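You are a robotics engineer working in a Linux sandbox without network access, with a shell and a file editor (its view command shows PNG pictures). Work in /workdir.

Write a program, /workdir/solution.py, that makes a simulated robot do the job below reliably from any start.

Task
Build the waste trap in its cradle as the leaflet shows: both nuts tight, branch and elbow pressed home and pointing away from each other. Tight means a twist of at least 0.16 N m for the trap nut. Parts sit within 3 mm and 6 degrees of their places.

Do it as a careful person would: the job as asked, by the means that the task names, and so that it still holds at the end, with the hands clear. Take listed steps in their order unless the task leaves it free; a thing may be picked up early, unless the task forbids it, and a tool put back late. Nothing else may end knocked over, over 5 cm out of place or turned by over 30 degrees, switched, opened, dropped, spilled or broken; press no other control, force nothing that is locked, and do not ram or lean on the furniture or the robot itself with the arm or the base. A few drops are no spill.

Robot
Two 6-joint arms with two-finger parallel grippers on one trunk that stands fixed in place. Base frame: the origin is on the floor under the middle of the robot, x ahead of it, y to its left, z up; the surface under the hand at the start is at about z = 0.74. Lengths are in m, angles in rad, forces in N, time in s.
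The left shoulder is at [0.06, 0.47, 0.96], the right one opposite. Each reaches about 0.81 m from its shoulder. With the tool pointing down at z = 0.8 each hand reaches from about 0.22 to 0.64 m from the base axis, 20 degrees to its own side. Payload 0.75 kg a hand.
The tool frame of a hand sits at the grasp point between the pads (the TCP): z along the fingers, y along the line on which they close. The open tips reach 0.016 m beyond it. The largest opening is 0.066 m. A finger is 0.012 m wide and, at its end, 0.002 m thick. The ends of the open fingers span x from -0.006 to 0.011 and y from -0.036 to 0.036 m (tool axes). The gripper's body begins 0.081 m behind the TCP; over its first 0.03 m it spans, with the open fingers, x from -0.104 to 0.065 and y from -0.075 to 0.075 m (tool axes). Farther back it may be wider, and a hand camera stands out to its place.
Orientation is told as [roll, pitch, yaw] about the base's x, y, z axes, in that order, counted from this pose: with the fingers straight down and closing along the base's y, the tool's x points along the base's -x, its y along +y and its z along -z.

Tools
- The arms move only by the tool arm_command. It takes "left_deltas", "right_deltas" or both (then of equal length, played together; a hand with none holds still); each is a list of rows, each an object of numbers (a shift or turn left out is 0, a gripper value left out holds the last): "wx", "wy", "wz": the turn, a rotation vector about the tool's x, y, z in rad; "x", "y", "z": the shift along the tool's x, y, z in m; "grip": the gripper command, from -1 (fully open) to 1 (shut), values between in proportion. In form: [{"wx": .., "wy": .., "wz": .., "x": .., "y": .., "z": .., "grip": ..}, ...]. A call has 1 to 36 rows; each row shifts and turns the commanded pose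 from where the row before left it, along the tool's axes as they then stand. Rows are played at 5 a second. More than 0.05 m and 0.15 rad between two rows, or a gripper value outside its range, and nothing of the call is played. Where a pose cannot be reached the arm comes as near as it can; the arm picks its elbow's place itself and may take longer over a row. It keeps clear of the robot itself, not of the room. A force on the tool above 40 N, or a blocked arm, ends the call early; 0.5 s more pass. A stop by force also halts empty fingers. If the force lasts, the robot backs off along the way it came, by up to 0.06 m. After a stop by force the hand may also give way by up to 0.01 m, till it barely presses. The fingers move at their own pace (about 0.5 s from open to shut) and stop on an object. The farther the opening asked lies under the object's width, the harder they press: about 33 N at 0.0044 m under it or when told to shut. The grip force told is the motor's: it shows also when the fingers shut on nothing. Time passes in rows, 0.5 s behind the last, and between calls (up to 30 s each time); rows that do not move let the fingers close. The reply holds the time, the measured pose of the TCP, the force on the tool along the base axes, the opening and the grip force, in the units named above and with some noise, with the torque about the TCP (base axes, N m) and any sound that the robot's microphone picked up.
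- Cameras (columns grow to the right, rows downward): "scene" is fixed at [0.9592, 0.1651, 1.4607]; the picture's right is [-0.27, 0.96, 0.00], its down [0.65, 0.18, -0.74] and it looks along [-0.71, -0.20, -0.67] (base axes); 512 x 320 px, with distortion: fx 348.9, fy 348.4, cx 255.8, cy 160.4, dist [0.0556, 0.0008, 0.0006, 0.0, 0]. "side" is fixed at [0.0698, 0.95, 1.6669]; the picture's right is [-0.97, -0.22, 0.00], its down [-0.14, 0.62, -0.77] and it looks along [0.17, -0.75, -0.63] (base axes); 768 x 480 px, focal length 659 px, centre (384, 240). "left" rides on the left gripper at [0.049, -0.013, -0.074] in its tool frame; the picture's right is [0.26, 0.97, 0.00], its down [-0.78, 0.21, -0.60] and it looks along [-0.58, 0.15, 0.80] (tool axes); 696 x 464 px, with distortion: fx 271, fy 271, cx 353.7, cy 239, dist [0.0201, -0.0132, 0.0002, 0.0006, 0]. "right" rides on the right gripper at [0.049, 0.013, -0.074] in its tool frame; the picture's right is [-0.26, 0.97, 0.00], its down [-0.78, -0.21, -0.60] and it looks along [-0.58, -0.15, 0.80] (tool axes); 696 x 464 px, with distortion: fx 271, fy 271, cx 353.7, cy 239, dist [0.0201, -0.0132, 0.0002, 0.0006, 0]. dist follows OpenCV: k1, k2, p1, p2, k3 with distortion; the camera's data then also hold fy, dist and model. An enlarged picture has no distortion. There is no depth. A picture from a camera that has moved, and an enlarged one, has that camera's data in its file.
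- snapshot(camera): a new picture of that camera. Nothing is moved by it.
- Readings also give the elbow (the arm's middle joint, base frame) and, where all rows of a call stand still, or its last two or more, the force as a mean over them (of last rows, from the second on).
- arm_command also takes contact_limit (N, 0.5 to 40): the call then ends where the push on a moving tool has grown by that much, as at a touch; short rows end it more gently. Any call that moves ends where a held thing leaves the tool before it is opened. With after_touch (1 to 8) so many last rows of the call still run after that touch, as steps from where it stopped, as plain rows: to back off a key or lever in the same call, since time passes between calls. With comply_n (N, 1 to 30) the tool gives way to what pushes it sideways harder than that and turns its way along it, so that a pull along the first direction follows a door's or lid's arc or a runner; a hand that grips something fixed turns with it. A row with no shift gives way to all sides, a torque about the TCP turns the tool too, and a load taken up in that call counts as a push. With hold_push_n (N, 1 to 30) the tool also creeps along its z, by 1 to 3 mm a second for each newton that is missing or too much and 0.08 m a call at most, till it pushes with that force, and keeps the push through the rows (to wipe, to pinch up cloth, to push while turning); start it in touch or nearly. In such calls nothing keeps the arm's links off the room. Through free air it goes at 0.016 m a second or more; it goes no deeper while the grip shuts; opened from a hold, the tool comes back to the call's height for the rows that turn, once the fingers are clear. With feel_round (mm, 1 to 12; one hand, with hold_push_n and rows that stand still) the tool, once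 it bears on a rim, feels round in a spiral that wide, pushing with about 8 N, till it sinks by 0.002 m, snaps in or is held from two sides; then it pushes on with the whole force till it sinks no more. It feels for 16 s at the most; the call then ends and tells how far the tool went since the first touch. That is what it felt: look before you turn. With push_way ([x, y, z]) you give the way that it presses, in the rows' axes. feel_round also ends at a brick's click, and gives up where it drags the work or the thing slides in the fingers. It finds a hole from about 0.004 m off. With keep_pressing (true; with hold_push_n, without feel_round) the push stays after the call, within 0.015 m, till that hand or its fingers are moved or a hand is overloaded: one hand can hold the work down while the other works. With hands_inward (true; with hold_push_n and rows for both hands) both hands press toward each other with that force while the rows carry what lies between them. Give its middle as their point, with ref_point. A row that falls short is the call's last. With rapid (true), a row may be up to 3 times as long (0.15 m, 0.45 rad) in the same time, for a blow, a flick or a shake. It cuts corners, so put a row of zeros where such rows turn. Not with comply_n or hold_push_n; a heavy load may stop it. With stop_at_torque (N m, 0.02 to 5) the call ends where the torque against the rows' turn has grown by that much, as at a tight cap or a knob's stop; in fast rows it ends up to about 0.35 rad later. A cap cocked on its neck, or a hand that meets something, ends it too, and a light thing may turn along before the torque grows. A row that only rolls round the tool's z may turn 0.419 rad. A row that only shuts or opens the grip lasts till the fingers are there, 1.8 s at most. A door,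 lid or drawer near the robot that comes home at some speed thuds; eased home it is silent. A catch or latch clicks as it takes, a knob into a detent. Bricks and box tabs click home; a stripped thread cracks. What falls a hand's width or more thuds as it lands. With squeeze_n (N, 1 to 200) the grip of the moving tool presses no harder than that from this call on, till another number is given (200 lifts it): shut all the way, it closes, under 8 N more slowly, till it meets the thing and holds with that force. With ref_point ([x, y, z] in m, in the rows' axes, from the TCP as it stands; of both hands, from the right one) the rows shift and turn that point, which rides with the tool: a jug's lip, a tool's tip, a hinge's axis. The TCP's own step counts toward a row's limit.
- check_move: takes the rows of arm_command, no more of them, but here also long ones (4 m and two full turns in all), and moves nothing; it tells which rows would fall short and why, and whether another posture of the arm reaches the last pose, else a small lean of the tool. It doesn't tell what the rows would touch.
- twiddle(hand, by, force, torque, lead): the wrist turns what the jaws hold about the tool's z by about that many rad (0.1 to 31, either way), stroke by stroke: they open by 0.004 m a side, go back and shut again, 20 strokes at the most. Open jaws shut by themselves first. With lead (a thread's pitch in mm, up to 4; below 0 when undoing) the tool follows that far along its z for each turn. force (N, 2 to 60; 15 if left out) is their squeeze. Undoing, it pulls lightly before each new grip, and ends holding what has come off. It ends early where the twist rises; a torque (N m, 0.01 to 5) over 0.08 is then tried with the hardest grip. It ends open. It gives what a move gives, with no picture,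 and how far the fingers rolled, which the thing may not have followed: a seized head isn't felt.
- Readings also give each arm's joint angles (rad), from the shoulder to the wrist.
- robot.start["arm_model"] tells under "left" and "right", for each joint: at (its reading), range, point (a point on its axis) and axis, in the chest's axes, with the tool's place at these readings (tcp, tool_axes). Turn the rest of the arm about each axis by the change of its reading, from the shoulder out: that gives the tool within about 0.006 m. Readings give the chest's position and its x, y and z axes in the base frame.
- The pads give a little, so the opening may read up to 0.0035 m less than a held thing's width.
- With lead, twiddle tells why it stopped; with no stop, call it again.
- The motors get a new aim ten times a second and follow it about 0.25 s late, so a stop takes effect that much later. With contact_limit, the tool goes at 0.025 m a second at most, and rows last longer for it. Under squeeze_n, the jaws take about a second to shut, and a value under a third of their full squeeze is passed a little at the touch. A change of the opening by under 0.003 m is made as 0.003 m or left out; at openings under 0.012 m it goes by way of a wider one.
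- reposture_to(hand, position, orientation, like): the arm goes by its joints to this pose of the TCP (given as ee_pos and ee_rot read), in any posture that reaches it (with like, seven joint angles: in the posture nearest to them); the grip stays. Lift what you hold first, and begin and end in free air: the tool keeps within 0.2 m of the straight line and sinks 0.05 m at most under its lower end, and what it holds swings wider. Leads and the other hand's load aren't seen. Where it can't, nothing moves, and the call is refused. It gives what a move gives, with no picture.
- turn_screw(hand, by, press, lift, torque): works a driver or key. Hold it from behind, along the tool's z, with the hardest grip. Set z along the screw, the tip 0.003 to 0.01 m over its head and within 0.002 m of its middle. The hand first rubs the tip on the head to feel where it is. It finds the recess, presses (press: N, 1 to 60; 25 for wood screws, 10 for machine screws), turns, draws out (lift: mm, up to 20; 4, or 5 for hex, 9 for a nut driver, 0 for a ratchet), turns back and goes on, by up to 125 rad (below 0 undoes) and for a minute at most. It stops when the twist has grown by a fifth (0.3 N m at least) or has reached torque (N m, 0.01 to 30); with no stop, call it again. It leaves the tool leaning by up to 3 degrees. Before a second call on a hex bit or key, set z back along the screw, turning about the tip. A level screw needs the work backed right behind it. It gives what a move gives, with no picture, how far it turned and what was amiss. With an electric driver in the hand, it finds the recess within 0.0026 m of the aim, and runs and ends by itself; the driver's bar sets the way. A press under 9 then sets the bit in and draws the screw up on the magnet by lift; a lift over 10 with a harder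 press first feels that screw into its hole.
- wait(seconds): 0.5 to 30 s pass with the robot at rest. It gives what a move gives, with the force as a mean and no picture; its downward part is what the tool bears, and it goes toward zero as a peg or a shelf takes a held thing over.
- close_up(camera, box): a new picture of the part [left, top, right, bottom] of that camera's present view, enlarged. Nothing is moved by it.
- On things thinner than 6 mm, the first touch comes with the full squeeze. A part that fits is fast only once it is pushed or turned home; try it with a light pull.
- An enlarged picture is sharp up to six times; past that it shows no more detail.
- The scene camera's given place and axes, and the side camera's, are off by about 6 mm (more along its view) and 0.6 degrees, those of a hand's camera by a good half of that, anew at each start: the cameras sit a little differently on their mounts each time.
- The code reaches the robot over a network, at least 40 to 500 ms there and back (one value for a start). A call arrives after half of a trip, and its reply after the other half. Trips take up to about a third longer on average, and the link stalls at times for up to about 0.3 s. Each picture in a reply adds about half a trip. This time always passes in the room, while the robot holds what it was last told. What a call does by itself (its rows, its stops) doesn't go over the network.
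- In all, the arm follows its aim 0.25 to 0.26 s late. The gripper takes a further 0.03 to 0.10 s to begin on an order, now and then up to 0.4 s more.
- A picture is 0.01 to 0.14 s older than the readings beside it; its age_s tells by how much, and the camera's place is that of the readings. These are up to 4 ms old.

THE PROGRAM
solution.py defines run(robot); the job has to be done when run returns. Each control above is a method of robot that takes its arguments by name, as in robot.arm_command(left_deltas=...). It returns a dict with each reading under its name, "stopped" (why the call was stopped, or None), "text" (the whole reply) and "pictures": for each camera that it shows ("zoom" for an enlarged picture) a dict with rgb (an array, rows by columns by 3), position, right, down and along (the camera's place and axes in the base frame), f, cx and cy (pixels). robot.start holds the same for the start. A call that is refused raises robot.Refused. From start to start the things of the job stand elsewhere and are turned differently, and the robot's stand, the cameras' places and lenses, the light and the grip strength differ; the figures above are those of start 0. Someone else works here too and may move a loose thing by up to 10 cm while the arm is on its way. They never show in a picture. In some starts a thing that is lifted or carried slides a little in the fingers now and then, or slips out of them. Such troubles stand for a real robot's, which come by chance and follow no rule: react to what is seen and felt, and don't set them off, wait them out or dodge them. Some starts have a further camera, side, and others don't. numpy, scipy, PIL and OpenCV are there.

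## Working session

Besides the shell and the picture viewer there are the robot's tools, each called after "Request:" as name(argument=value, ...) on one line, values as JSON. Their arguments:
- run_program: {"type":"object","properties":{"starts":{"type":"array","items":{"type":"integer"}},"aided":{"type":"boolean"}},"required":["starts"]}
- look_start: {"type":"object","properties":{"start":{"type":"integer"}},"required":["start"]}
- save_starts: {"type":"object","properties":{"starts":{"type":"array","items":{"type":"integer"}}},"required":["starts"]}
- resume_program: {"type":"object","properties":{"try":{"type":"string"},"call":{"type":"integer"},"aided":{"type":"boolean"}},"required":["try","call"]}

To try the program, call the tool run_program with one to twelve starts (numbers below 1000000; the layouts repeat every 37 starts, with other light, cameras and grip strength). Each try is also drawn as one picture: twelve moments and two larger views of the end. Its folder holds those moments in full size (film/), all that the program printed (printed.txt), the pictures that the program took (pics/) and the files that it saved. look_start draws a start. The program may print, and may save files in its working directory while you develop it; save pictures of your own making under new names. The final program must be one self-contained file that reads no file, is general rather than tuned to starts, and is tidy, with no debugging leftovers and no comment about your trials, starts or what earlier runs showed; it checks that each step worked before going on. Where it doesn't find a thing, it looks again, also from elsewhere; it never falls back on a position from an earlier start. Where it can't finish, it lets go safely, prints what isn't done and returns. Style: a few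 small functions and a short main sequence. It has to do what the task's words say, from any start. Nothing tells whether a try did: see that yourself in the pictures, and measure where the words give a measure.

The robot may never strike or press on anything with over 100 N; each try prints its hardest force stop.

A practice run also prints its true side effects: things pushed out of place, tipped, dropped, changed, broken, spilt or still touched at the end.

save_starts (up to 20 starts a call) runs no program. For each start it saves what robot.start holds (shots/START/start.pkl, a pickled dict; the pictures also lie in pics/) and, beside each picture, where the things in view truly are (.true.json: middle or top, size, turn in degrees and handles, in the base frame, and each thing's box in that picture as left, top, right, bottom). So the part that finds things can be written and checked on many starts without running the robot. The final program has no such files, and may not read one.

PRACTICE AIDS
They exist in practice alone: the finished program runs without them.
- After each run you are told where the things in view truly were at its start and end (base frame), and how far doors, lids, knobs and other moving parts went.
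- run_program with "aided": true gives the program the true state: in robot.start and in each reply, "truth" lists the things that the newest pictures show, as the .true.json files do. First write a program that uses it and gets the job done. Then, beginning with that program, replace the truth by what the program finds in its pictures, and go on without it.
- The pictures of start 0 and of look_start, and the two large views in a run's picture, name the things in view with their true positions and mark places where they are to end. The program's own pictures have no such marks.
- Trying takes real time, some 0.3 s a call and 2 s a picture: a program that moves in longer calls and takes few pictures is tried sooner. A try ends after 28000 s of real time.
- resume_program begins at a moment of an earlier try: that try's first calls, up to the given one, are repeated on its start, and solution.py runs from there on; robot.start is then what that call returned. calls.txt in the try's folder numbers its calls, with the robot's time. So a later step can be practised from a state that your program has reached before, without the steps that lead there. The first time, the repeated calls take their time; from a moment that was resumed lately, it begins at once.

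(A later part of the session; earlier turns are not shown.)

```bash
cd /workdir && wc -l src/*.py dev/*.py && cat src/00_geometry.py src/10_shapes.py
```

```text
    87 src/00_geometry.py
   118 src/10_shapes.py
   182 src/20_vision.py
    55 src/30_kinematics.py
   183 src/40_arm.py
   116 src/50_bench.py
   221 src/60_finding.py
    85 src/70_planning.py
    11 dev/an1.py
    17 dev/an2.py
    47 dev/an3.py
    19 dev/an4.py
    25 dev/an5.py
    53 dev/autofit.py
    41 dev/fitshape.py
    25 dev/glob0.py
    67 dev/lib0.py
    14 dev/mont.py
    19 dev/off.py
    11 dev/plot.py
    48 dev/rec.py
    13 dev/shp0.py
    32 dev/spig.py
   104 dev/vis0.py
    25 dev/x1.py
    10 dev/x10.py
    19 dev/x11.py
    19 dev/x12.py
    16 dev/x13.py
    12 dev/x2.py
    42 dev/x3.py
    27 dev/x4.py
    14 dev/x5.py
    18 dev/x6.py
    31 dev/x7.py
    27 dev/x8.py
    37 dev/x9.py
    20 dev/x_grip.py
    46 dev/xlib.py
  1956 total
"""Builds the waste trap: pipes, washers, nuts, appliance branch and outlet elbow.

Every part is a dimensioned model that is fitted to the edges in the hand cameras' pictures.
A part is found, gripped in a way that also suits its seat, guided onto the seat by sight,
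pushed or screwed home, and then looked at again before the next step begins.
"""
import collections
import functools

import cv2
import numpy as np
from numpy.linalg import inv, norm
from scipy import ndimage
from scipy.optimize import least_squares
from scipy.spatial.transform import Rotation

MM = 1e-3
DEG = np.pi / 180
X, Y, Z = np.eye(3)


class Trouble(Exception):
    """A step did not work out."""


# ---------------------------------------------------------------- geometry (poses are 4 x 4)

def unit(v):
    v = np.asarray(v, float)
    return v / (norm(v, axis=-1, keepdims=True) + 1e-12)


def pose(R=np.eye(3), p=(0, 0, 0)):
    R, p = np.asarray(R, float), np.asarray(p, float)
    T = np.zeros(np.broadcast_shapes(R.shape[:-2], p.shape[:-1]) + (4, 4))
    T[..., :3, :3], T[..., :3, 3], T[..., 3, 3] = R, p, 1
    return T


def shift(p):
    return pose(p=p)


def turn(axis, angle):
    """Pose turned about an axis through the origin; the angle may be an array."""
    K = np.cross(np.eye(3), unit(axis))
    angle = np.asarray(angle, float)[..., None, None]
    return pose(np.eye(3) + np.sin(angle) * K + (1 - np.cos(angle)) * K @ K)


def spin(vector):
    return turn(vector, norm(vector))


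def apply(T, points):
    points = np.asarray(points, float)
    origin = T[..., :3, 3] if points.ndim == 1 else T[..., None, :3, 3]
    return points @ np.swapaxes(T[..., :3, :3], -1, -2) + origin


def rotvec(T):
    return Rotation.from_matrix(T[..., :3, :3]).as_rotvec()


def about(point, T):
    """The turn T, made about a point instead of the origin."""
    return shift(point) @ T @ shift(-np.asarray(point))


def swing(a, b):
    """The smallest turn that takes direction a to direction b."""
    axis = np.cross(a, b)
    return turn(axis if norm(axis) > 1e-9 else np.cross(a, [.6, .8, .1]), angle_between(a, b))


def angle_between(a, b):
    return np.arctan2(norm(np.cross(a, b), axis=-1), (np.asarray(a) * b).sum(-1))


def wrap(angle):
    return (angle + np.pi) % (2 * np.pi) - np.pi


def box_distance(points, low, high):
    d = np.maximum(np.subtract(low, points), points - np.asarray(high))
    return norm(np.maximum(d, 0), axis=-1) + np.minimum(d.max(-1), 0)

# ---------------------------------------------------------------- shapes

class Shape:
    """A solid made of lathed pieces: (profile of (radius, height), origin, axis, with rims?), in mm."""

    def __init__(self, *pieces):
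        self.pieces = pieces
        rims, bands = [], []
        for profile, origin, axis, with_rims in pieces:
            T, corners = shift(np.multiply(origin, MM)) @ swing(Z, axis), np.multiply(profile, MM)
            sides = np.roll(corners, -1, 0) - corners
            normals = unit(sides[:, ::-1] * [1, -1])
            for (r, h), side, before, normal in zip(corners, sides, np.roll(normals, 1, 0), normals):
                if with_rims and r > 0 and before[0] * normal[1] - before[1] * normal[0] > .45:
                    out = (T @ turn(Z, np.linspace(0, 2 * np.pi, int(np.pi * r / MM), endpoint=False)))[:, :3, 0]
                    n = unit(before + normal)
                    rims.append(np.c_[apply(T, h * Z) + r * out, np.cross(axis, out), n[0] * out + n[1] * T[:3, 2]])
                count = round(norm(side) / (2 * MM)) if normal[0] > .8 else 0
                for part in (np.arange(count) + .5) / max(count, 1):
                    bands.append(np.r_[apply(T, (h + part * side[1]) * Z), axis, r + part * side[0], normal])
        self.rims, self.bands = np.vstack(rims), np.array(bands)
        spread = self.bands[:, 6:7] * np.sqrt(np.maximum(1 - self.bands[:, 3:6] ** 2, 0))
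        extent = np.vstack([self.rims[:, :3], self.bands[:, :3] + spread, self.bands[:, :3] - spread])
        self.low, self.high = extent.min(0) - 4 * MM, extent.max(0) + 4 * MM
        self.middle, self.radius = (self.low + self.high) / 2, norm(self.high - self.low) / 2

    def solid(self):
        """Occupancy on a grid of millimetres."""
        grid = np.stack(np.meshgrid(*map(np.arange, self.low / MM, self.high / MM), indexing="ij"), -1)
        solid = np.zeros(grid.shape[:3], bool)
        for profile, origin, axis, _ in self.pieces:
            section = cv2.fillPoly(np.zeros((1000, 200), np.uint8), [np.int32(np.add(profile, [0, 100]) * 4)], 1)
            h = (grid - origin) @ np.asarray(axis, float)
            r = np.sqrt(np.maximum(((grid - origin) ** 2).sum(-1) - h * h, 0))
            solid |= section[np.int32(4 * h + 400.5).clip(0, 999), np.int32(4 * r + .5).clip(0, 199)] > 0
        return solid

    def field(self):
        return (ndimage.distance_transform_edt(~self.solid) - ndimage.distance_transform_edt(self.solid)) * MM

    def skin(self):
        """Points spread over the surface."""
        cells = np.argwhere(self.solid & ~ndimage.binary_erosion(self.solid))
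        return self.low + MM * cells[np.unique(cells // 5, axis=0, return_index=True)[1]]

    def cell(self, points):
        index = np.clip(np.int32((points - self.low) / MM + .5), 0, np.subtract(self.solid.shape, 1))
        return index[..., 0], index[..., 1], index[..., 2]

    def distance(self, points):
        return self.field[self.cell(points)] + np.maximum(box_distance(points, self.low, self.high), 0)

    def hides(self, points, eye):
        """Whether the solid lies between the points and the eye."""
        way = unit(eye - points)
        first = np.maximum(((self.middle - points) * way).sum(1) - self.radius, 0)
        steps = first[:, None, None] + np.arange(0, 2 * self.radius, 1.5 * MM)[:, None]
        return self.solid[self.cell(points[:, None] + steps * way[:, None])].any(1)

    def edges(self, eye):
        """Points, tangents and normals along the rims and outlines that can be seen from the eye."""
        centre, axis, r, out, up = np.split(self.bands, [3, 6, 7, 8], axis=1)
        h = ((eye - centre) * axis).sum(1, keepdims=True)
        across = eye - centre - h * axis
        cos = (r * out - h * up) / (out * norm(across, axis=1, keepdims=True) + 1e-9)
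        edges = [self.rims]
        for side in (1, -1):
            e = cos * unit(across) + side * np.sqrt(np.maximum(1 - cos * cos, 0)) * np.cross(axis, unit(across))
            edges.append(np.c_[centre + r * e, out * axis - up * e, out * e + up * axis][np.abs(cos[:, 0]) < .97])
        edges = np.vstack(edges)
        return edges[~self.hides(edges[:, :3] + 1.1 * MM * edges[:, 6:], eye)]


def lathe(profile, origin=(0, 0, 0), axis=Z, with_rims=True):
    return profile, origin, axis, with_rims


def pipe_shape(length):
    return Shape(lathe([(16.8, 0), (19.2, 0), (20, 1), (20, length - 1), (19.2, length), (16.8, length)]))


def elbow_shape():
    disc = [(0, -2.8), (22.2, -2.8), (22.2, 2.8), (0, 2.8)]
    arc = [lathe(disc, (26.2 * (1 - np.cos(a)), 0, 20 + 26.2 * np.sin(a)), (np.sin(a), 0, np.cos(a)), False)
           for a in (np.arange(12) + .5) * np.pi / 24]
    outlet = lathe([(21.3, 26.2), (24.1, 26.2), (24.1, 44.2), (21.3, 44.2)], (0, 0, 46.2), X)
    return Shape(lathe(SOCKET + [(21.3, 20.1)]), outlet, *arc)


SOCKET = [(21.3, 0), (24.1, 0), (24.1, 2.2), (25.15, 3), (25.15, 8), (24.1, 9), (24.1, 20.1)]
MOUTH = [(21.05, 0), (21.05, -30), (17.2, -30), (17.2, -36), (0, -36), (0, -38), (27, -38), (27, -30), (23.45, -30),
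         (23.45, 0)]
BEND = Shape(lathe(MOUTH, (0, 45, 0)), lathe(MOUTH, (0, -45, 0)))
LONG_PIPE, SHORT_PIPE = pipe_shape(105), pipe_shape(72)
WASHER = Shape(lathe([(21, 0), (24, 0), (24, 7), (21, 7), (20.4, 6), (20.4, 1)]))
NUT = Shape(lathe([(24.7, 0), (27.6, 0), (27.6, 23), (21.3, 23), (20.35, 21.8), (20.35, 19.5), (24.7, 19.5)]))
BRANCH = Shape(lathe(SOCKET + [(23.1, 20.1), (23.1, 53.25), (26, 53.25), (26, 64), (20, 64), (20, 22), (21.3, 22)]),
               lathe([(0, 20), (8.5, 20), (6.5, 63), (0, 63)], (0, 0, 24), (np.cos(30 * DEG), 0, .5)))
ELBOW = elbow_shape()


class Thing:
    """A shape at a pose."""

    def __init__(self, shape, at):
        self.shape, self.at = shape, at

    @property
    def middle(self):
        return apply(self.at, self.shape.middle)

    def distance(self, points):
        return self.shape.distance(apply(inv(self.at), points))
```

```bash
cd /workdir && cat src/20_vision.py src/30_kinematics.py
```

```text
# ---------------------------------------------------------------- fitting shapes to pictures

def blueness(rgb):
    _, g, b = cv2.split(cv2.GaussianBlur(np.float32(rgb), (0, 0), 1.2))
    return np.log((b + 3) / (g + 3))


class View:
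    """A picture without distortion, taken from the camera pose `at`; `tint` is the board's blueness."""

    def __init__(self, picture, at, blind=(), tint=-1):
        self.rgb, self.at, self.eye, self.tint = picture["rgb"], at, at[:3, 3], tint
        self.f, self.centre = picture["f"], np.array([picture["cx"], picture["cy"]]) - .5
        self.free = np.ones(self.rgb.shape[:2], np.uint8)
        for points in blind:
            cv2.fillConvexPoly(self.free, cv2.convexHull(np.int32(self.project(points).clip(-2e4, 2e4))), 0)
        self.free[:4] = self.free[-4:] = self.free[:, :4] = self.free[:, -4:] = 0

    def contrast(self):
        """Squared relative gradient with its angle doubled, so that both signs of an edge agree."""
        r, g, b = cv2.split(cv2.GaussianBlur(np.float32(self.rgb), (0, 0), 1.2))
        layers = np.dstack([(r + g + b) / 3, 1.2 * (b - g), 1.2 * (g - r)])
        light = cv2.GaussianBlur(cv2.dilate(layers[..., 0], np.ones((11, 11))), (0, 0), 2) + 10
        slope = (cv2.Sobel(layers, -1, 1, 0) + 1j * cv2.Sobel(layers, -1, 0, 1)) / 8
        doubled = (slope * slope).sum(2) / light ** 2
        return cv2.GaussianBlur(np.float32(np.dstack([doubled.real, doubled.imag])), (0, 0), .8)

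    def paleness(self):
        """About 0 on the board, 0.8 on white and grey things, and well over 1 on blue ones."""
        return (1 - blueness(self.rgb) / self.tint) * self.free

    def red(self):
        r, g, _ = cv2.split(cv2.GaussianBlur(np.float32(self.rgb), (0, 0), 1.2))
        return np.uint8((r - g) / (r + g + 12) > .36) & self.free

    @functools.lru_cache(4)
    def edges(self, red):
        """The contrast, or only that of red things."""
        return self.contrast * cv2.dilate(self.red, np.ones((7, 7)))[..., None] if red else self.contrast

    def project(self, points):
        local = apply(inv(self.at), points)
        return self.f * local[..., :2] / np.maximum(local[..., 2:], MM) + self.centre

    def ray(self, pixels):
        flat = (np.asarray(pixels) - self.centre) / self.f
        return unit(np.concatenate([flat, np.ones_like(flat[..., :1])], -1) @ self.at[:3, :3].T)

    def ground(self, pixels, height):
        """Where the rays through pixels come down to a height."""
        ray = self.ray(pixels)
        return self.eye + ray * ((height - self.eye[2]) / np.minimum(ray[..., 2], -.01))[..., None]

    def cover(self, thing, margin=0):
        """The pixels that a thing takes up."""
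        mask, scale = np.zeros_like(self.free), self.scale(thing.middle)
        if scale < self.f / .02:
            for pixel in np.int32(self.project(apply(thing.at, thing.shape.skin)).clip(-999, 2e3)).tolist():
                cv2.circle(mask, pixel, int((2.5 * MM + margin) * scale + .5), 1, -1)
        return mask

    def scale(self, point):
        """Pixels per metre at a point."""
        return self.f / max(apply(inv(self.at), point)[2], MM)

    def sample(self, image, points):
        u, v = np.moveaxis(np.int32(self.project(points).clip(0, np.subtract(image.shape[1::-1], 1)) + .5), -1, 0)
        return image[v, u]

    def visible(self, thing, others=()):
        """Edge points and tangents of a thing, in its own frame, that nothing hides."""
        edges = thing.shape.edges(apply(inv(thing.at), self.eye))
        edges = edges[self.sample(self.free, apply(thing.at, edges[:, :3])) > 0]
        for other in others:
            lifted = apply(inv(other.at) @ thing.at, edges[:, :3] + 1.1 * MM * edges[:, 6:])
            edges = edges[~other.shape.hides(lifted, apply(inv(other.at), self.eye))]
        return edges[:, :3], edges[:, 3:6]

    def nearest_edges(self, thing, points, tangents, width):
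        """Normals in the picture, pixels along them to the nearest edge, and the trust in each."""
        pixels = self.project(apply(thing.at, points))
        normal = unit(self.project(apply(thing.at, points + 1e-4 * tangents)) - pixels)[:, ::-1] * [1, -1]
        steps = np.linspace(-3 * width, 3 * width, max(13, int(6 * width) | 1))
        probes = np.float32(pixels[:, None] + steps[:, None] * normal[:, None])
        doubled = cv2.remap(self.edges(thing.shape is WASHER), probes[..., 0], probes[..., 1], cv2.INTER_LINEAR)
        nu, nv = normal[:, :1], normal[:, 1:]
        strength = np.sqrt(np.maximum(doubled[..., 0] * (nu * nu - nv * nv) + doubled[..., 1] * 2 * nu * nv, 0))
        a, b, c = strength[:, :-2], strength[:, 1:-1], strength[:, 2:]
        peak = (b >= a) & (b > c)
        offset = peak * (steps[1:-1] + (steps[1] - steps[0]) * .5 * (a - c) / np.minimum(a - 2 * b + c, -1e-9))
        trust = peak * b * b / (b * b + .012 ** 2) * np.exp(-.5 * (offset / width) ** 2)
        best = np.arange(len(points)), trust.argmax(1)
        return normal, offset[best], trust[best]

    def fit(self, thing, others=(), widths=(2.5, 1.6, 1, .6, .4), freedom=(.02, .3)):
        """The thing moved onto the picture's edges, and the share of its edges that were found."""
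        shape, T = thing.shape, thing.at
        stiffness = np.diag(np.repeat(freedom, 3) ** -2.)
        for width in np.maximum(np.multiply(widths, MM * self.scale(thing.middle)), 1.2):
            local, tangents = self.visible(Thing(shape, T), others)
            if len(local) < 25:
                return thing, 0.
            for _ in range(3):
                points, middle = apply(T, local), apply(T, shape.middle)
                normal, offset, trust = self.nearest_edges(Thing(shape, T), local, tangents, width)
                seen = apply(inv(self.at), points)
                slope = np.c_[normal, -(normal * seen[:, :2]).sum(1) / seen[:, 2]] * self.f / seen[:, 2:]
                slope = slope @ self.at[:3, :3].T
                J = np.c_[slope, np.cross(points - middle, slope)]
                weighted = J.T * trust / (2 * width) ** 2
                back = np.r_[thing.middle - middle, rotvec(thing.at @ inv(T))]
                step = np.linalg.solve(weighted @ J + stiffness, weighted @ offset + stiffness @ back)
                T = shift(step[:3]) @ about(middle, spin(step[3:])) @ T
        return Thing(shape, T), trust.mean()

    def slide(self, thing, span, others=(), spins=(0,)):
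        """For turns of the thing about the line of sight: its best place within span, with a score."""
        cell = 1.5 * MM * self.scale(thing.middle)
        field = self.coarse(round(cell, 1), thing.shape is WASHER)
        local, tangents = self.visible(thing, others)
        found, reach = [], int(span / (1.5 * MM))
        for angle in spins if len(local) >= 25 else ():
            T = about(thing.middle, turn(thing.middle - self.eye, angle)) @ thing.at
            pixels = self.project(apply(T, local))
            tu, tv = (self.project(apply(T, local + 1e-4 * tangents)) - pixels).T
            weight = np.hypot(tu, tv) / np.hypot(tu, tv).max()
            cells = np.int32(((pixels + .5) / round(cell, 1)).clip(-30, np.subtract(field.shape[1::-1], 211))) + 120
            low, high = cells.min(0), cells.max(0) + 1
            kernel = np.zeros((*(high - low)[::-1], 2), np.float32)
            doubled = -weight * np.exp(2j * np.arctan2(tv, tu))
            np.add.at(kernel, tuple((cells - low).T[::-1]), np.c_[doubled.real, doubled.imag])
            window = field[low[1] - reach:high[1] + reach, low[0] - reach:high[0] + reach]
            _, score, _, place = cv2.minMaxLoc(cv2.matchTemplate(window, kernel, cv2.TM_CCORR))
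            moved = shift(self.at[:3, :2] @ np.subtract(place, reach) * 1.5 * MM) @ T
            found.append((Thing(thing.shape, moved), score / weight.sum() ** .7))
        return found

    @functools.lru_cache(8)
    def coarse(self, cell, red):
        """Edge directions in cells of so many pixels, with a wide empty border."""
        size = norm(self.edges(red), axis=2, keepdims=True)
        field = cv2.GaussianBlur(self.edges(red) / (size + .015 ** 2) * self.free[..., None], (0, 0), cell)
        return np.pad(cv2.resize(field, None, fx=1 / cell, fy=1 / cell), ((120, 120), (120, 120), (0, 0)))

    def track(self, thing, others=(), span=.03):
        """Like fit, for a thing whose place is known only within span."""
        results = [self.fit(thing, others)]
        for depth in (0, -.5, .5):
            moved = Thing(thing.shape, shift(depth * span * unit(thing.middle - self.eye)) @ thing.at)
            for guess, _ in best_of(self.slide(moved, span, others, (0, -.07, .07)), 1):
                results.append(self.refine(guess, others))
        return best_of(results, 1)[0]

    def refine(self, thing, others=()):
        """Like fit, from a rougher guess."""
        return self.fit(self.fit(thing, others, (4, 2.5, 1.6))[0], others)

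    def roll(self, thing, others=()):
        """A branch turned about its axis to where its spigot is seen."""
        def merit(guess):
            points, tangents = self.visible(guess, others)
            spigot = norm(points[:, :2], axis=1) > .028
            if spigot.sum() < 3:
                return 0
            width = max(1.5 * MM * self.scale(guess.middle), 1.2)
            pale = self.sample(self.paleness, apply(guess.at, points[spigot] * [.9, .3, 1])) > .4
            return (self.nearest_edges(guess, points[spigot], tangents[spigot], width)[2] + pale - 1).sum()

        guesses = [Thing(BRANCH, thing.at @ turn(Z, angle)) for angle in np.arange(0, 360, 5) * DEG]
        return self.fit(max(guesses, key=merit), others)

    def share(self, thing, others=()):
        """How much of a thing nothing hides."""
        return len(self.visible(thing, others)[0]) / len(thing.shape.edges(apply(inv(thing.at), self.eye)))


def best_of(results, count):
    return sorted(results, key=lambda result: -result[1])[:count]


# ---------------------------------------------------------------- kinematics

TOOL_DOWN = pose(np.diag([-1., 1., -1.]))
FLANGE = pose(np.c_[-Z, Y, X])
MOVING = [0, 1, 3, 4, 5, 6]


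class Kinematics:
    """Joint angles are: swing, shoulder and elbow pitch, forearm roll, wrist pitch, tool roll."""

    def __init__(self, model, chest):
        point = np.array(model["point"])[MOVING] + chest
        tool = pose(Rotation.from_matrix(np.transpose(model["tool_axes"])).as_matrix(), np.add(model["tcp"], chest))
        self.shoulder = point[1]
        self.upper, self.fore, self.hand = norm(np.diff([*point[[1, 2, 4]], tool[:3, 3]], axis=0), axis=1)
        q = self.solve(tool)[0]
        self.sign = np.sign((self.jacobian(q)[3:].T * np.array(model["axis"])[MOVING]).sum(1))
        self.zero = np.array(model["at"])[MOVING] - self.sign * q
        self.limits = np.sort((np.array(model["range"])[MOVING].T - self.zero) * self.sign, axis=0)

    def links(self, q):
        """Frames of the six joints and of the tool."""
        frames, T = [], shift(self.shoulder)
        for i, (axis, length) in enumerate(zip((Z, Y, Y, X, Y, X), (0, self.upper, self.fore, 0, 0, self.hand))):
            frames.append(T @ turn(axis, q[..., i]))
            T = frames[-1] @ shift(X * length)
        return frames + [T @ FLANGE]

    def tool(self, q):
        return self.links(q)[-1]

    def jacobian(self, q):
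        *frames, tool = self.links(q)
        axes = np.array([T[:3, k] for T, k in zip(frames, (2, 1, 1, 0, 1, 0))])
        return np.c_[np.cross(axes, tool[:3, 3] - np.array(frames)[:, :3, 3]), axes].T

    def solve(self, T, wrist=1):
        """Joint angles for tool poses, with the wrist bent down (1) or up (-1), and the reach to spare."""
        w = T[..., :3, 3] - self.hand * T[..., :3, 2] - self.shoulder
        d = norm(w, axis=-1)
        elbow = np.arccos(np.clip((d * d - self.upper ** 2 - self.fore ** 2) / (2 * self.upper * self.fore), -1, 1))
        lift = np.arctan2(self.fore * np.sin(elbow), self.upper + self.fore * np.cos(elbow))
        heading, pitch = np.arctan2(w[..., 1], w[..., 0]), -np.arcsin(w[..., 2] / d) - lift
        W = inv(turn(Z, heading) @ turn(Y, pitch + elbow)) @ T @ inv(FLANGE)
        q = [heading, pitch, elbow, np.arctan2(wrist * W[..., 1, 0], -wrist * W[..., 2, 0]),
             wrist * np.arccos(np.clip(W[..., 0, 0], -1, 1)), np.arctan2(wrist * W[..., 0, 1], wrist * W[..., 0, 2])]
        return np.stack(q, -1), self.upper + self.fore - d

    def ease(self, T, wrist=1):
        """How freely the arm reaches tool poses: 0 at its limits, 1 and more with room to spare."""
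        q, spare = self.solve(T, wrist)
        room = np.minimum(q - self.limits[0], self.limits[1] - q)
        return np.min([spare / .025, room[..., 1] / .1, room[..., 2:].min(-1) / .25, (wrist * q[..., 4] - .2) / .25], axis=0)
```

```bash
cd /workdir && cat src/40_arm.py src/50_bench.py
```

```text
# ---------------------------------------------------------------- one arm

TICK = 1.6e-3
OPEN = .066
STIFFNESS = np.array([43, 265, 227, 10.4, 37, 10.4])
LEAD = np.array([[2, -4, 3, 2, 2, 3], [-2, -40, -9, -2, -6, -3]]) * 1e-3
LEAD_SPREAD = np.array([3, 18, 6, 4, 5, 6]) * 1e-3
FINGER = np.array([(16, 0, 8.5, 2), (-6, -4, 13.5, 9.5), (-48, -24, 26, 22), (-81, -24, 26, 22)]) * MM
HOUSING = [((-35, -75, -135), (35, 75, -81)), ((-108, -25, -150), (-35, 25, -85)),
           ((33, -33, -100), (66, 33, -60)), ((-40, -40, -260), (40, 40, -135))]


def finger_points(gap, heights, spread=0):
    """Points along the edges of both fingers, in the tool frame."""
    low, high, thick = (np.interp(heights, FINGER[::-1, 0], column[::-1]) for column in FINGER.T[1:])
    points = np.vstack([np.c_[x, gap / 2 + y, heights] for x in (low - spread, (low + high) / 2, high + spread)
                        for y in (0 * thick - spread, thick + spread)])
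    return np.array([points, points * [1, -1, 1]])


def box_points(low, high, step=20):
    grid = np.stack(np.meshgrid(*[np.linspace(a, b, (b - a) // step + 2) for a, b in zip(low, high)]), -1)
    return grid[((grid == low) | (grid == high)).any(-1)] * MM


def hand_points(gap):
    fingers = finger_points(gap, np.array([16, 8, 0, -10, -22, -35, -48, -64]) * MM)
    return np.vstack([*fingers, *(box_points(*box) for box in HOUSING)])


class Arm:
    """Moves an arm exactly in spite of its soft joints, and takes pictures with its camera."""

    def __init__(self, robot, name):
        self.robot, self.name = robot, name
        self.kin = Kinematics(robot.start["arm_model"][name], robot.start["chest position"])
        self.note(robot.start)
        picture = robot.start["pictures"][name]
        axes = np.transpose([picture[key] for key in ("right", "down", "along")])
        self.mount = inv(self.kin.tool(self.q)) @ pose(Rotation.from_matrix(axes).as_matrix(), picture["position"])
        self.lens = {key: picture[key] for key in ("f", "cx", "cy", "rgb")}
        self.tint = np.percentile(blueness(picture["rgb"])[picture["rgb"][..., 1] > 50], 20)
        self.lead, self.bias = LEAD.copy(), np.zeros(6)
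        self.aim = self.q

    def note(self, reply):
        self.q = (np.array(reply[self.name + "_joint angles"])[MOVING] - self.kin.zero) * self.kin.sign
        self.gap = reply[self.name + "_finger_gap"]
        self.reply = reply

    @property
    def wrist(self):
        return 1 if self.q[4] >= 0 else -1

    @property
    def tool(self):
        return self.kin.tool(self.q + self.bias)

    def joints(self, T, wrist=None):
        return self.kin.solve(T, wrist or self.wrist)[0] - self.bias

    def jump(self, q, splits=3):
        """Goes to joint angles by the joints, in shorter hops if need be."""
        T, like = self.kin.tool(q), np.insert(q * self.kin.sign + self.kin.zero, 2, 0)
        angles = Rotation.from_matrix((T @ TOOL_DOWN)[:3, :3]).as_euler("xyz")
        try:
            self.note(self.robot.reposture_to(hand=self.name, position=T[:3, 3].tolist(), orientation=angles.tolist(),
                                              like=like.tolist()))
        except self.robot.Refused as refusal:
            log('REFUSED', refusal, T[:3, 3], q)
            if not splits:
                raise Trouble(f"the {self.name} arm can't go there: {refusal}")
            self.jump((self.q + q) / 2, splits - 1)
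            return self.jump(q, splits - 1)
        self.aim = q
        if self.reply["stopped"]:
            self.aim = self.q
            raise Trouble(self.reply["stopped"])

    def play(self, aims, **options):
        """Commands a series of joint angles. Tells whether all of them were played."""
        steps = []
        for a, b in zip([self.aim, *aims], aims):
            step = inv(self.kin.tool(a)) @ self.kin.tool(b)
            count = int(max(norm(step[:3, 3]) / .04, norm(rotvec(step)) / .13)) + 1
            steps += list(np.linspace(a, b, count + 1)[1:])
        for first in range(0, len(steps), 36):
            poses = self.kin.tool(np.array([self.aim, *steps[first:first + 36]]))
            rows = [dict(zip(("x", "y", "z", "wx", "wy", "wz"), map(float, [*T[:3, 3], *rotvec(T)])))
                    for T in inv(poses[:-1]) @ poses[1:]]
            self.note(self.robot.arm_command(**{self.name + "_deltas": rows}, **options))
            self.aim = steps[first + len(rows) - 1]
            if self.reply["stopped"] or "out of reach" in self.reply["text"]:
                log('STOP', self.reply['stopped'], [l for l in self.reply['text'].split('\n') if not l.startswith(('left_', 'right_', 'chest', 't:'))])
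                self.jump(self.q, 0)
                return False
        return True

    def glide(self, path, free=True, **options):
        """Follows joint angles, leading each joint by what friction holds back. Free moves tell how much."""
        before = last = self.q
        lead, way, aims = self.aim - self.q, np.zeros(6, int), []
        for q in path:
            moves = np.abs(q - last) > .6 * TICK
            way, last = np.where(moves, np.sign(q - last), way), np.where(moves, q, last)
            lead = np.where(way > 0, self.lead[0], np.where(way < 0, self.lead[1], lead))
            aims.append(last + lead)
        done = self.play(aims + aims[-1:], **options)
        if done and free:
            lead, ways = self.aim - self.q, np.array([way > 0, way < 0])
            slid = (self.q - before) * way > 5 * TICK
            self.lead += .7 * (lead - self.lead) * (ways & (slid | ((lead - self.lead) * way > 0)))
            self.lead = np.clip(self.lead, LEAD - LEAD_SPREAD, LEAD + LEAD_SPREAD)
        return done

    def line(self, T, pace=.012):
        """Joint angles along the straight way to a tool pose."""
        start = self.tool
        way, twist = T[:3, 3] - start[:3, 3], rotvec(T @ inv(start))
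        count = int(max(norm(way), .15 * norm(twist)) / pace) + 1
        parts = np.arange(1, count + 1) / count
        turned = turn(twist, parts * norm(twist))[:, :3, :3] @ start[:3, :3]
        return self.joints(pose(turned, start[:3, 3] + parts[:, None] * way))

    def nudge(self, T, point):
        """A small move toward a pose, exact for a point on the load. The sticky shoulder stays still."""
        change, J = T @ inv(self.tool), self.kin.jacobian(self.q + self.bias)
        J[:3] += np.cross(J[3:].T, point - self.tool[:3, 3]).T
        weights = np.array([1, 1, .6, .04, .04, .04])
        miss = np.r_[apply(change, point) - point, rotvec(change)]
        aim = self.aim + np.linalg.lstsq(weights[:, None] * J * [1, 0, 1, 1, 1, 1], weights * miss)[0]
        aim[1] = self.q[1] + self.lead[:, 1].mean()
        return self.play([aim, aim])

    def settle(self, T, within=.6 * MM, tries=6):
        """Brings the tool to a pose nearby."""
        for _ in range(tries):
            if not self.glide(self.line(T)):
                raise Trouble("the arm was stopped")
            miss = inv(T) @ self.tool
            if norm(miss[:3, 3]) + .06 * norm(rotvec(miss)) < within + .3 * MM:
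                break

    def grip(self, gap, **options):
        rows = [{"grip": float(np.clip(1 - 2 * gap / OPEN, -1, 1))}, {}]
        self.note(self.robot.arm_command(**{self.name + "_deltas": rows}, **options))

    def look(self, points=None, margin=.02, box=None):
        """An enlarged picture that shows the points, or else the box or the camera's whole view."""
        whole = np.array(self.lens["rgb"].shape[1::-1], float)
        if points is not None:
            lens = View(self.lens, self.tool @ self.mount)
            pixels, border = lens.project(points).clip(0, whole), margin * lens.scale(np.mean(points, 0))
            size = whole * np.clip(((np.ptp(pixels, axis=0) + 2 * border) / whole).max(), 1 / 6, 1)
            corner = np.clip((pixels.min(0) + pixels.max(0) - size) / 2, 0, whole - size)
            box = (*corner, *(corner + size))
        picture = self.robot.close_up(camera=self.name, box=[int(v) for v in box or (0, 0, *whole)])["pictures"]["zoom"]
        return View(picture, self.tool @ self.mount, self.blind_spots(self.tool, self.gap), self.tint)

    @staticmethod
    def blind_spots(tool, gap):
        return [apply(tool, finger) for finger in finger_points(gap, [.017, -.006, -.048], 1.2 * MM)]

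    def find_fingers(self, views):
        """Corrects the camera's place on the hand from the dark fingers in pictures of equal frame."""
        bright = np.max([cv2.GaussianBlur(view.rgb.max(2), (0, 0), 1) for view in views], axis=0)
        dark = bright < .42 * np.percentile(bright, 75)
        depth = ndimage.distance_transform_edt(~dark) - ndimage.distance_transform_edt(dark)
        depth = ndimage.gaussian_filter(depth - .5 * np.sign(depth), 1)
        lines = finger_points(self.gap, np.linspace(.0154, -.006, 8)).reshape(2, 6, 8, 3)
        edges = np.vstack([*lines[:, 0], *lines[:, 5], *lines[:, [2, 2, 2], 0]])
        view = views[0]

        def misfit(offset):
            pixels = view.project(apply(view.at @ inv(self.mount), edges - offset * MM))
            return np.r_[ndimage.map_coordinates(depth, pixels.T[::-1], order=1, mode="nearest"), offset / 4]

        fits = [least_squares(misfit, guess, loss="soft_l1") for guess in 4 * np.r_[np.eye(3), -np.eye(3)]]
        best = min(fits, key=lambda fit: fit.cost)
        self.mount = shift(best.x * MM) @ self.mount
        log('fingers', best.x, best.cost)


# ---------------------------------------------------------------- the bench and moves across it

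TABLE, BOARD, RIM = .74, .758, .863
PLATFORM = ((-1, -1, 0), (.17, 1, .833))
FIXTURES = np.array([[(-210, -350, -130), (130, 350, -105)], [(-41, -82, -130), (41, 82, -38)]]
                    + [[(-118, y - 32, -130), (-102, y + 32, -95)] for y in (-150, 150)]
                    + [[(35, y - 15, -130), (65, y + 15, -95)] for y in (-260, -170, 170, 260)]) * MM
PARTS = [LONG_PIPE, SHORT_PIPE, WASHER, WASHER, NUT, NUT, BRANCH, ELBOW]


class Bench:
    """What is known of the work: the bend in its cradle, the loose parts and those built in."""

    def __init__(self, robot):
        self.arms = [Arm(robot, name) for name in ("left", "right")]
        self.bend, self.loose, self.built = Thing(BEND, shift([.47, 0, RIM])), [], []

    def things(self, *but):
        return [thing for thing in (self.bend, *self.loose, *self.built) if thing not in but]

    def missing(self):
        known = [thing.shape for thing in self.things()]
        return [shape for shape in dict.fromkeys(PARTS) if known.count(shape) < PARTS.count(shape)]

    def around(self, thing, *but):
        """The things that may hide a thing."""
        return [other for other in self.things(thing, *but) if norm(other.middle - thing.middle) < .16]

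    def distance(self, points, skip=()):
        """From points to the nearest thing or fixture."""
        local = apply(inv(self.bend.at), points)
        leaflet = np.maximum(.9 * (.19 - local[..., 0] + .5 * (points[..., 2] - TABLE)),
                             np.maximum(np.abs(local[..., 1]) - .3, points[..., 2] - 1.005))
        d = np.min([points[..., 2] - TABLE, box_distance(points, *PLATFORM), leaflet], axis=0)
        low = points[..., 2] < RIM
        d[low] = np.min([d[low]] + [box_distance(local[low], *box) for box in FIXTURES], axis=0)
        for thing in self.things(*skip):
            near = ((points - thing.middle) ** 2).sum(-1) < (thing.shape.radius + .04) ** 2
            d[near] = np.minimum(d[near], thing.distance(points[near]))
        return d

    def clearance(self, tools, points, skip=(), slack=0):
        """For tool poses: how far the points that ride on it stay from everything, less some slack for its body."""
        chunks, slack = np.array_split(tools, len(tools) // 400 + 1), slack * (-points[:, 2] / .06).clip(0, 1)
        return np.concatenate([(self.distance(apply(chunk, points), skip) - slack).min(-1) for chunk in chunks])

    def shaded(self, eyes, target):
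        """For camera places: whether things stand in the way to a point."""
        way = eyes - target
        points = target + unit(way)[:, None] * np.arange(.045, .16, .01)[:, None].clip(0, norm(way, axis=1)[:, None, None])
        return self.distance(points).min(1) < .012

    def travel(self, arm, q, load=None):
        """Takes an arm to joint angles on a clear way, after parking the other one."""
        for other in self.arms:
            if other is not arm and np.abs(other.aim - parking(other)).max() > .05:
                self.steer(other, parking(other))
        self.steer(arm, q, load)

    def steer(self, arm, q, load=None):
        points = hand_points(arm.gap)
        if load is not None:
            points = np.vstack([points, apply(load.at, load.shape.skin)])
        routes = []
        for height in (0, .92, .97, 1.02, 1.07, 1.12, 1.17):
            corners = np.array([arm.q, *raised(arm, arm.q, height), *raised(arm, q, height)[::-1], q])
            path = np.concatenate([np.linspace(a, b, int(np.abs(b - a).max() / .04) + 2)
                                   for a, b in zip(corners, corners[1:])])
            tools = arm.kin.tool(path + arm.bias)
            room = self.clearance(tools, points)
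            away = norm(tools[:, None, :3, 3] - tools[[0, -1], :3, 3], axis=-1)
            wanted = np.minimum((np.minimum(room[[0, -1]], .01) - .003 + .4 * away).min(1), .035)
            routes.append(((room - wanted).min(), corners))
            if routes[-1][0] >= 0:
                break
        for corner in max(routes, key=lambda route: route[0])[1][1:]:
            arm.jump(corner)

    def nearest_arm(self, point):
        return min(self.arms, key=lambda arm: norm(arm.kin.shoulder - point))

    def viewpoint(self, arm, target, distance, tilt=10, swivel=0, roll=0):
        """Joint angles, near the wished tool angles, from which the camera sees a point past the fingers."""
        tilts, swivels, ranges = (a.ravel() for a in np.meshgrid(np.arange(-20, 61, 10), np.arange(-60, 61, 20),
                                                                 distance + np.arange(5) * .03))
        way = target - arm.kin.shoulder
        tools = turn(Z, np.arctan2(way[1], way[0]) + swivels * DEG) @ leaning(tilts * DEG) @ turn(Z, roll * DEG)
        sight = arm.mount[:3, 3] + ranges[:, None] * (arm.mount[:3, :3] @ unit([0, -.35, 1]))
        tools[:, :3, 3] = target - (tools[:, :3, :3] @ sight[..., None])[..., 0]
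        fault = np.abs(tilts - tilt) / 10 + np.abs(swivels - swivel) / 20 + (ranges - distance) / .03
        fault += 100 * np.maximum(.8 - arm.kin.ease(tools), 0)
        fault += 6 * self.shaded(apply(tools, arm.mount[:3, 3]), target)
        fault += 2000 * np.maximum(.03 - self.clearance(tools, hand_points(OPEN)), 0)
        return arm.joints(tools[fault.argmin()], 1)


def leaning(tilt):
    """The tool pointing down and, by the tilt, ahead."""
    return turn(Y, -tilt) @ TOOL_DOWN


def parking(arm):
    return arm.joints(shift(arm.kin.shoulder + [.27, 0, .12]) @ TOOL_DOWN, 1)


def raised(arm, q, height):
    """Joint angles on the way up to a height: straight up, and drawn in where the reach ends."""
    T, wrist = arm.kin.tool(q + arm.bias), 1 if q[4] >= 0 else -1
    rise = height - T[2, 3]
    if rise < .02:
        return []
    inward = unit((arm.kin.shoulder - T[:3, 3]) * [1, 1, 0])
    tools = shift(rise * Z + np.arange(0, .2, .01)[:, None] * inward) @ T
    above = arm.joints(tools[(arm.kin.solve(tools, wrist)[1] > .015).argmax()], wrist)
    return [np.clip(above, *(arm.kin.limits + [[.05], [-.05]]))]
```

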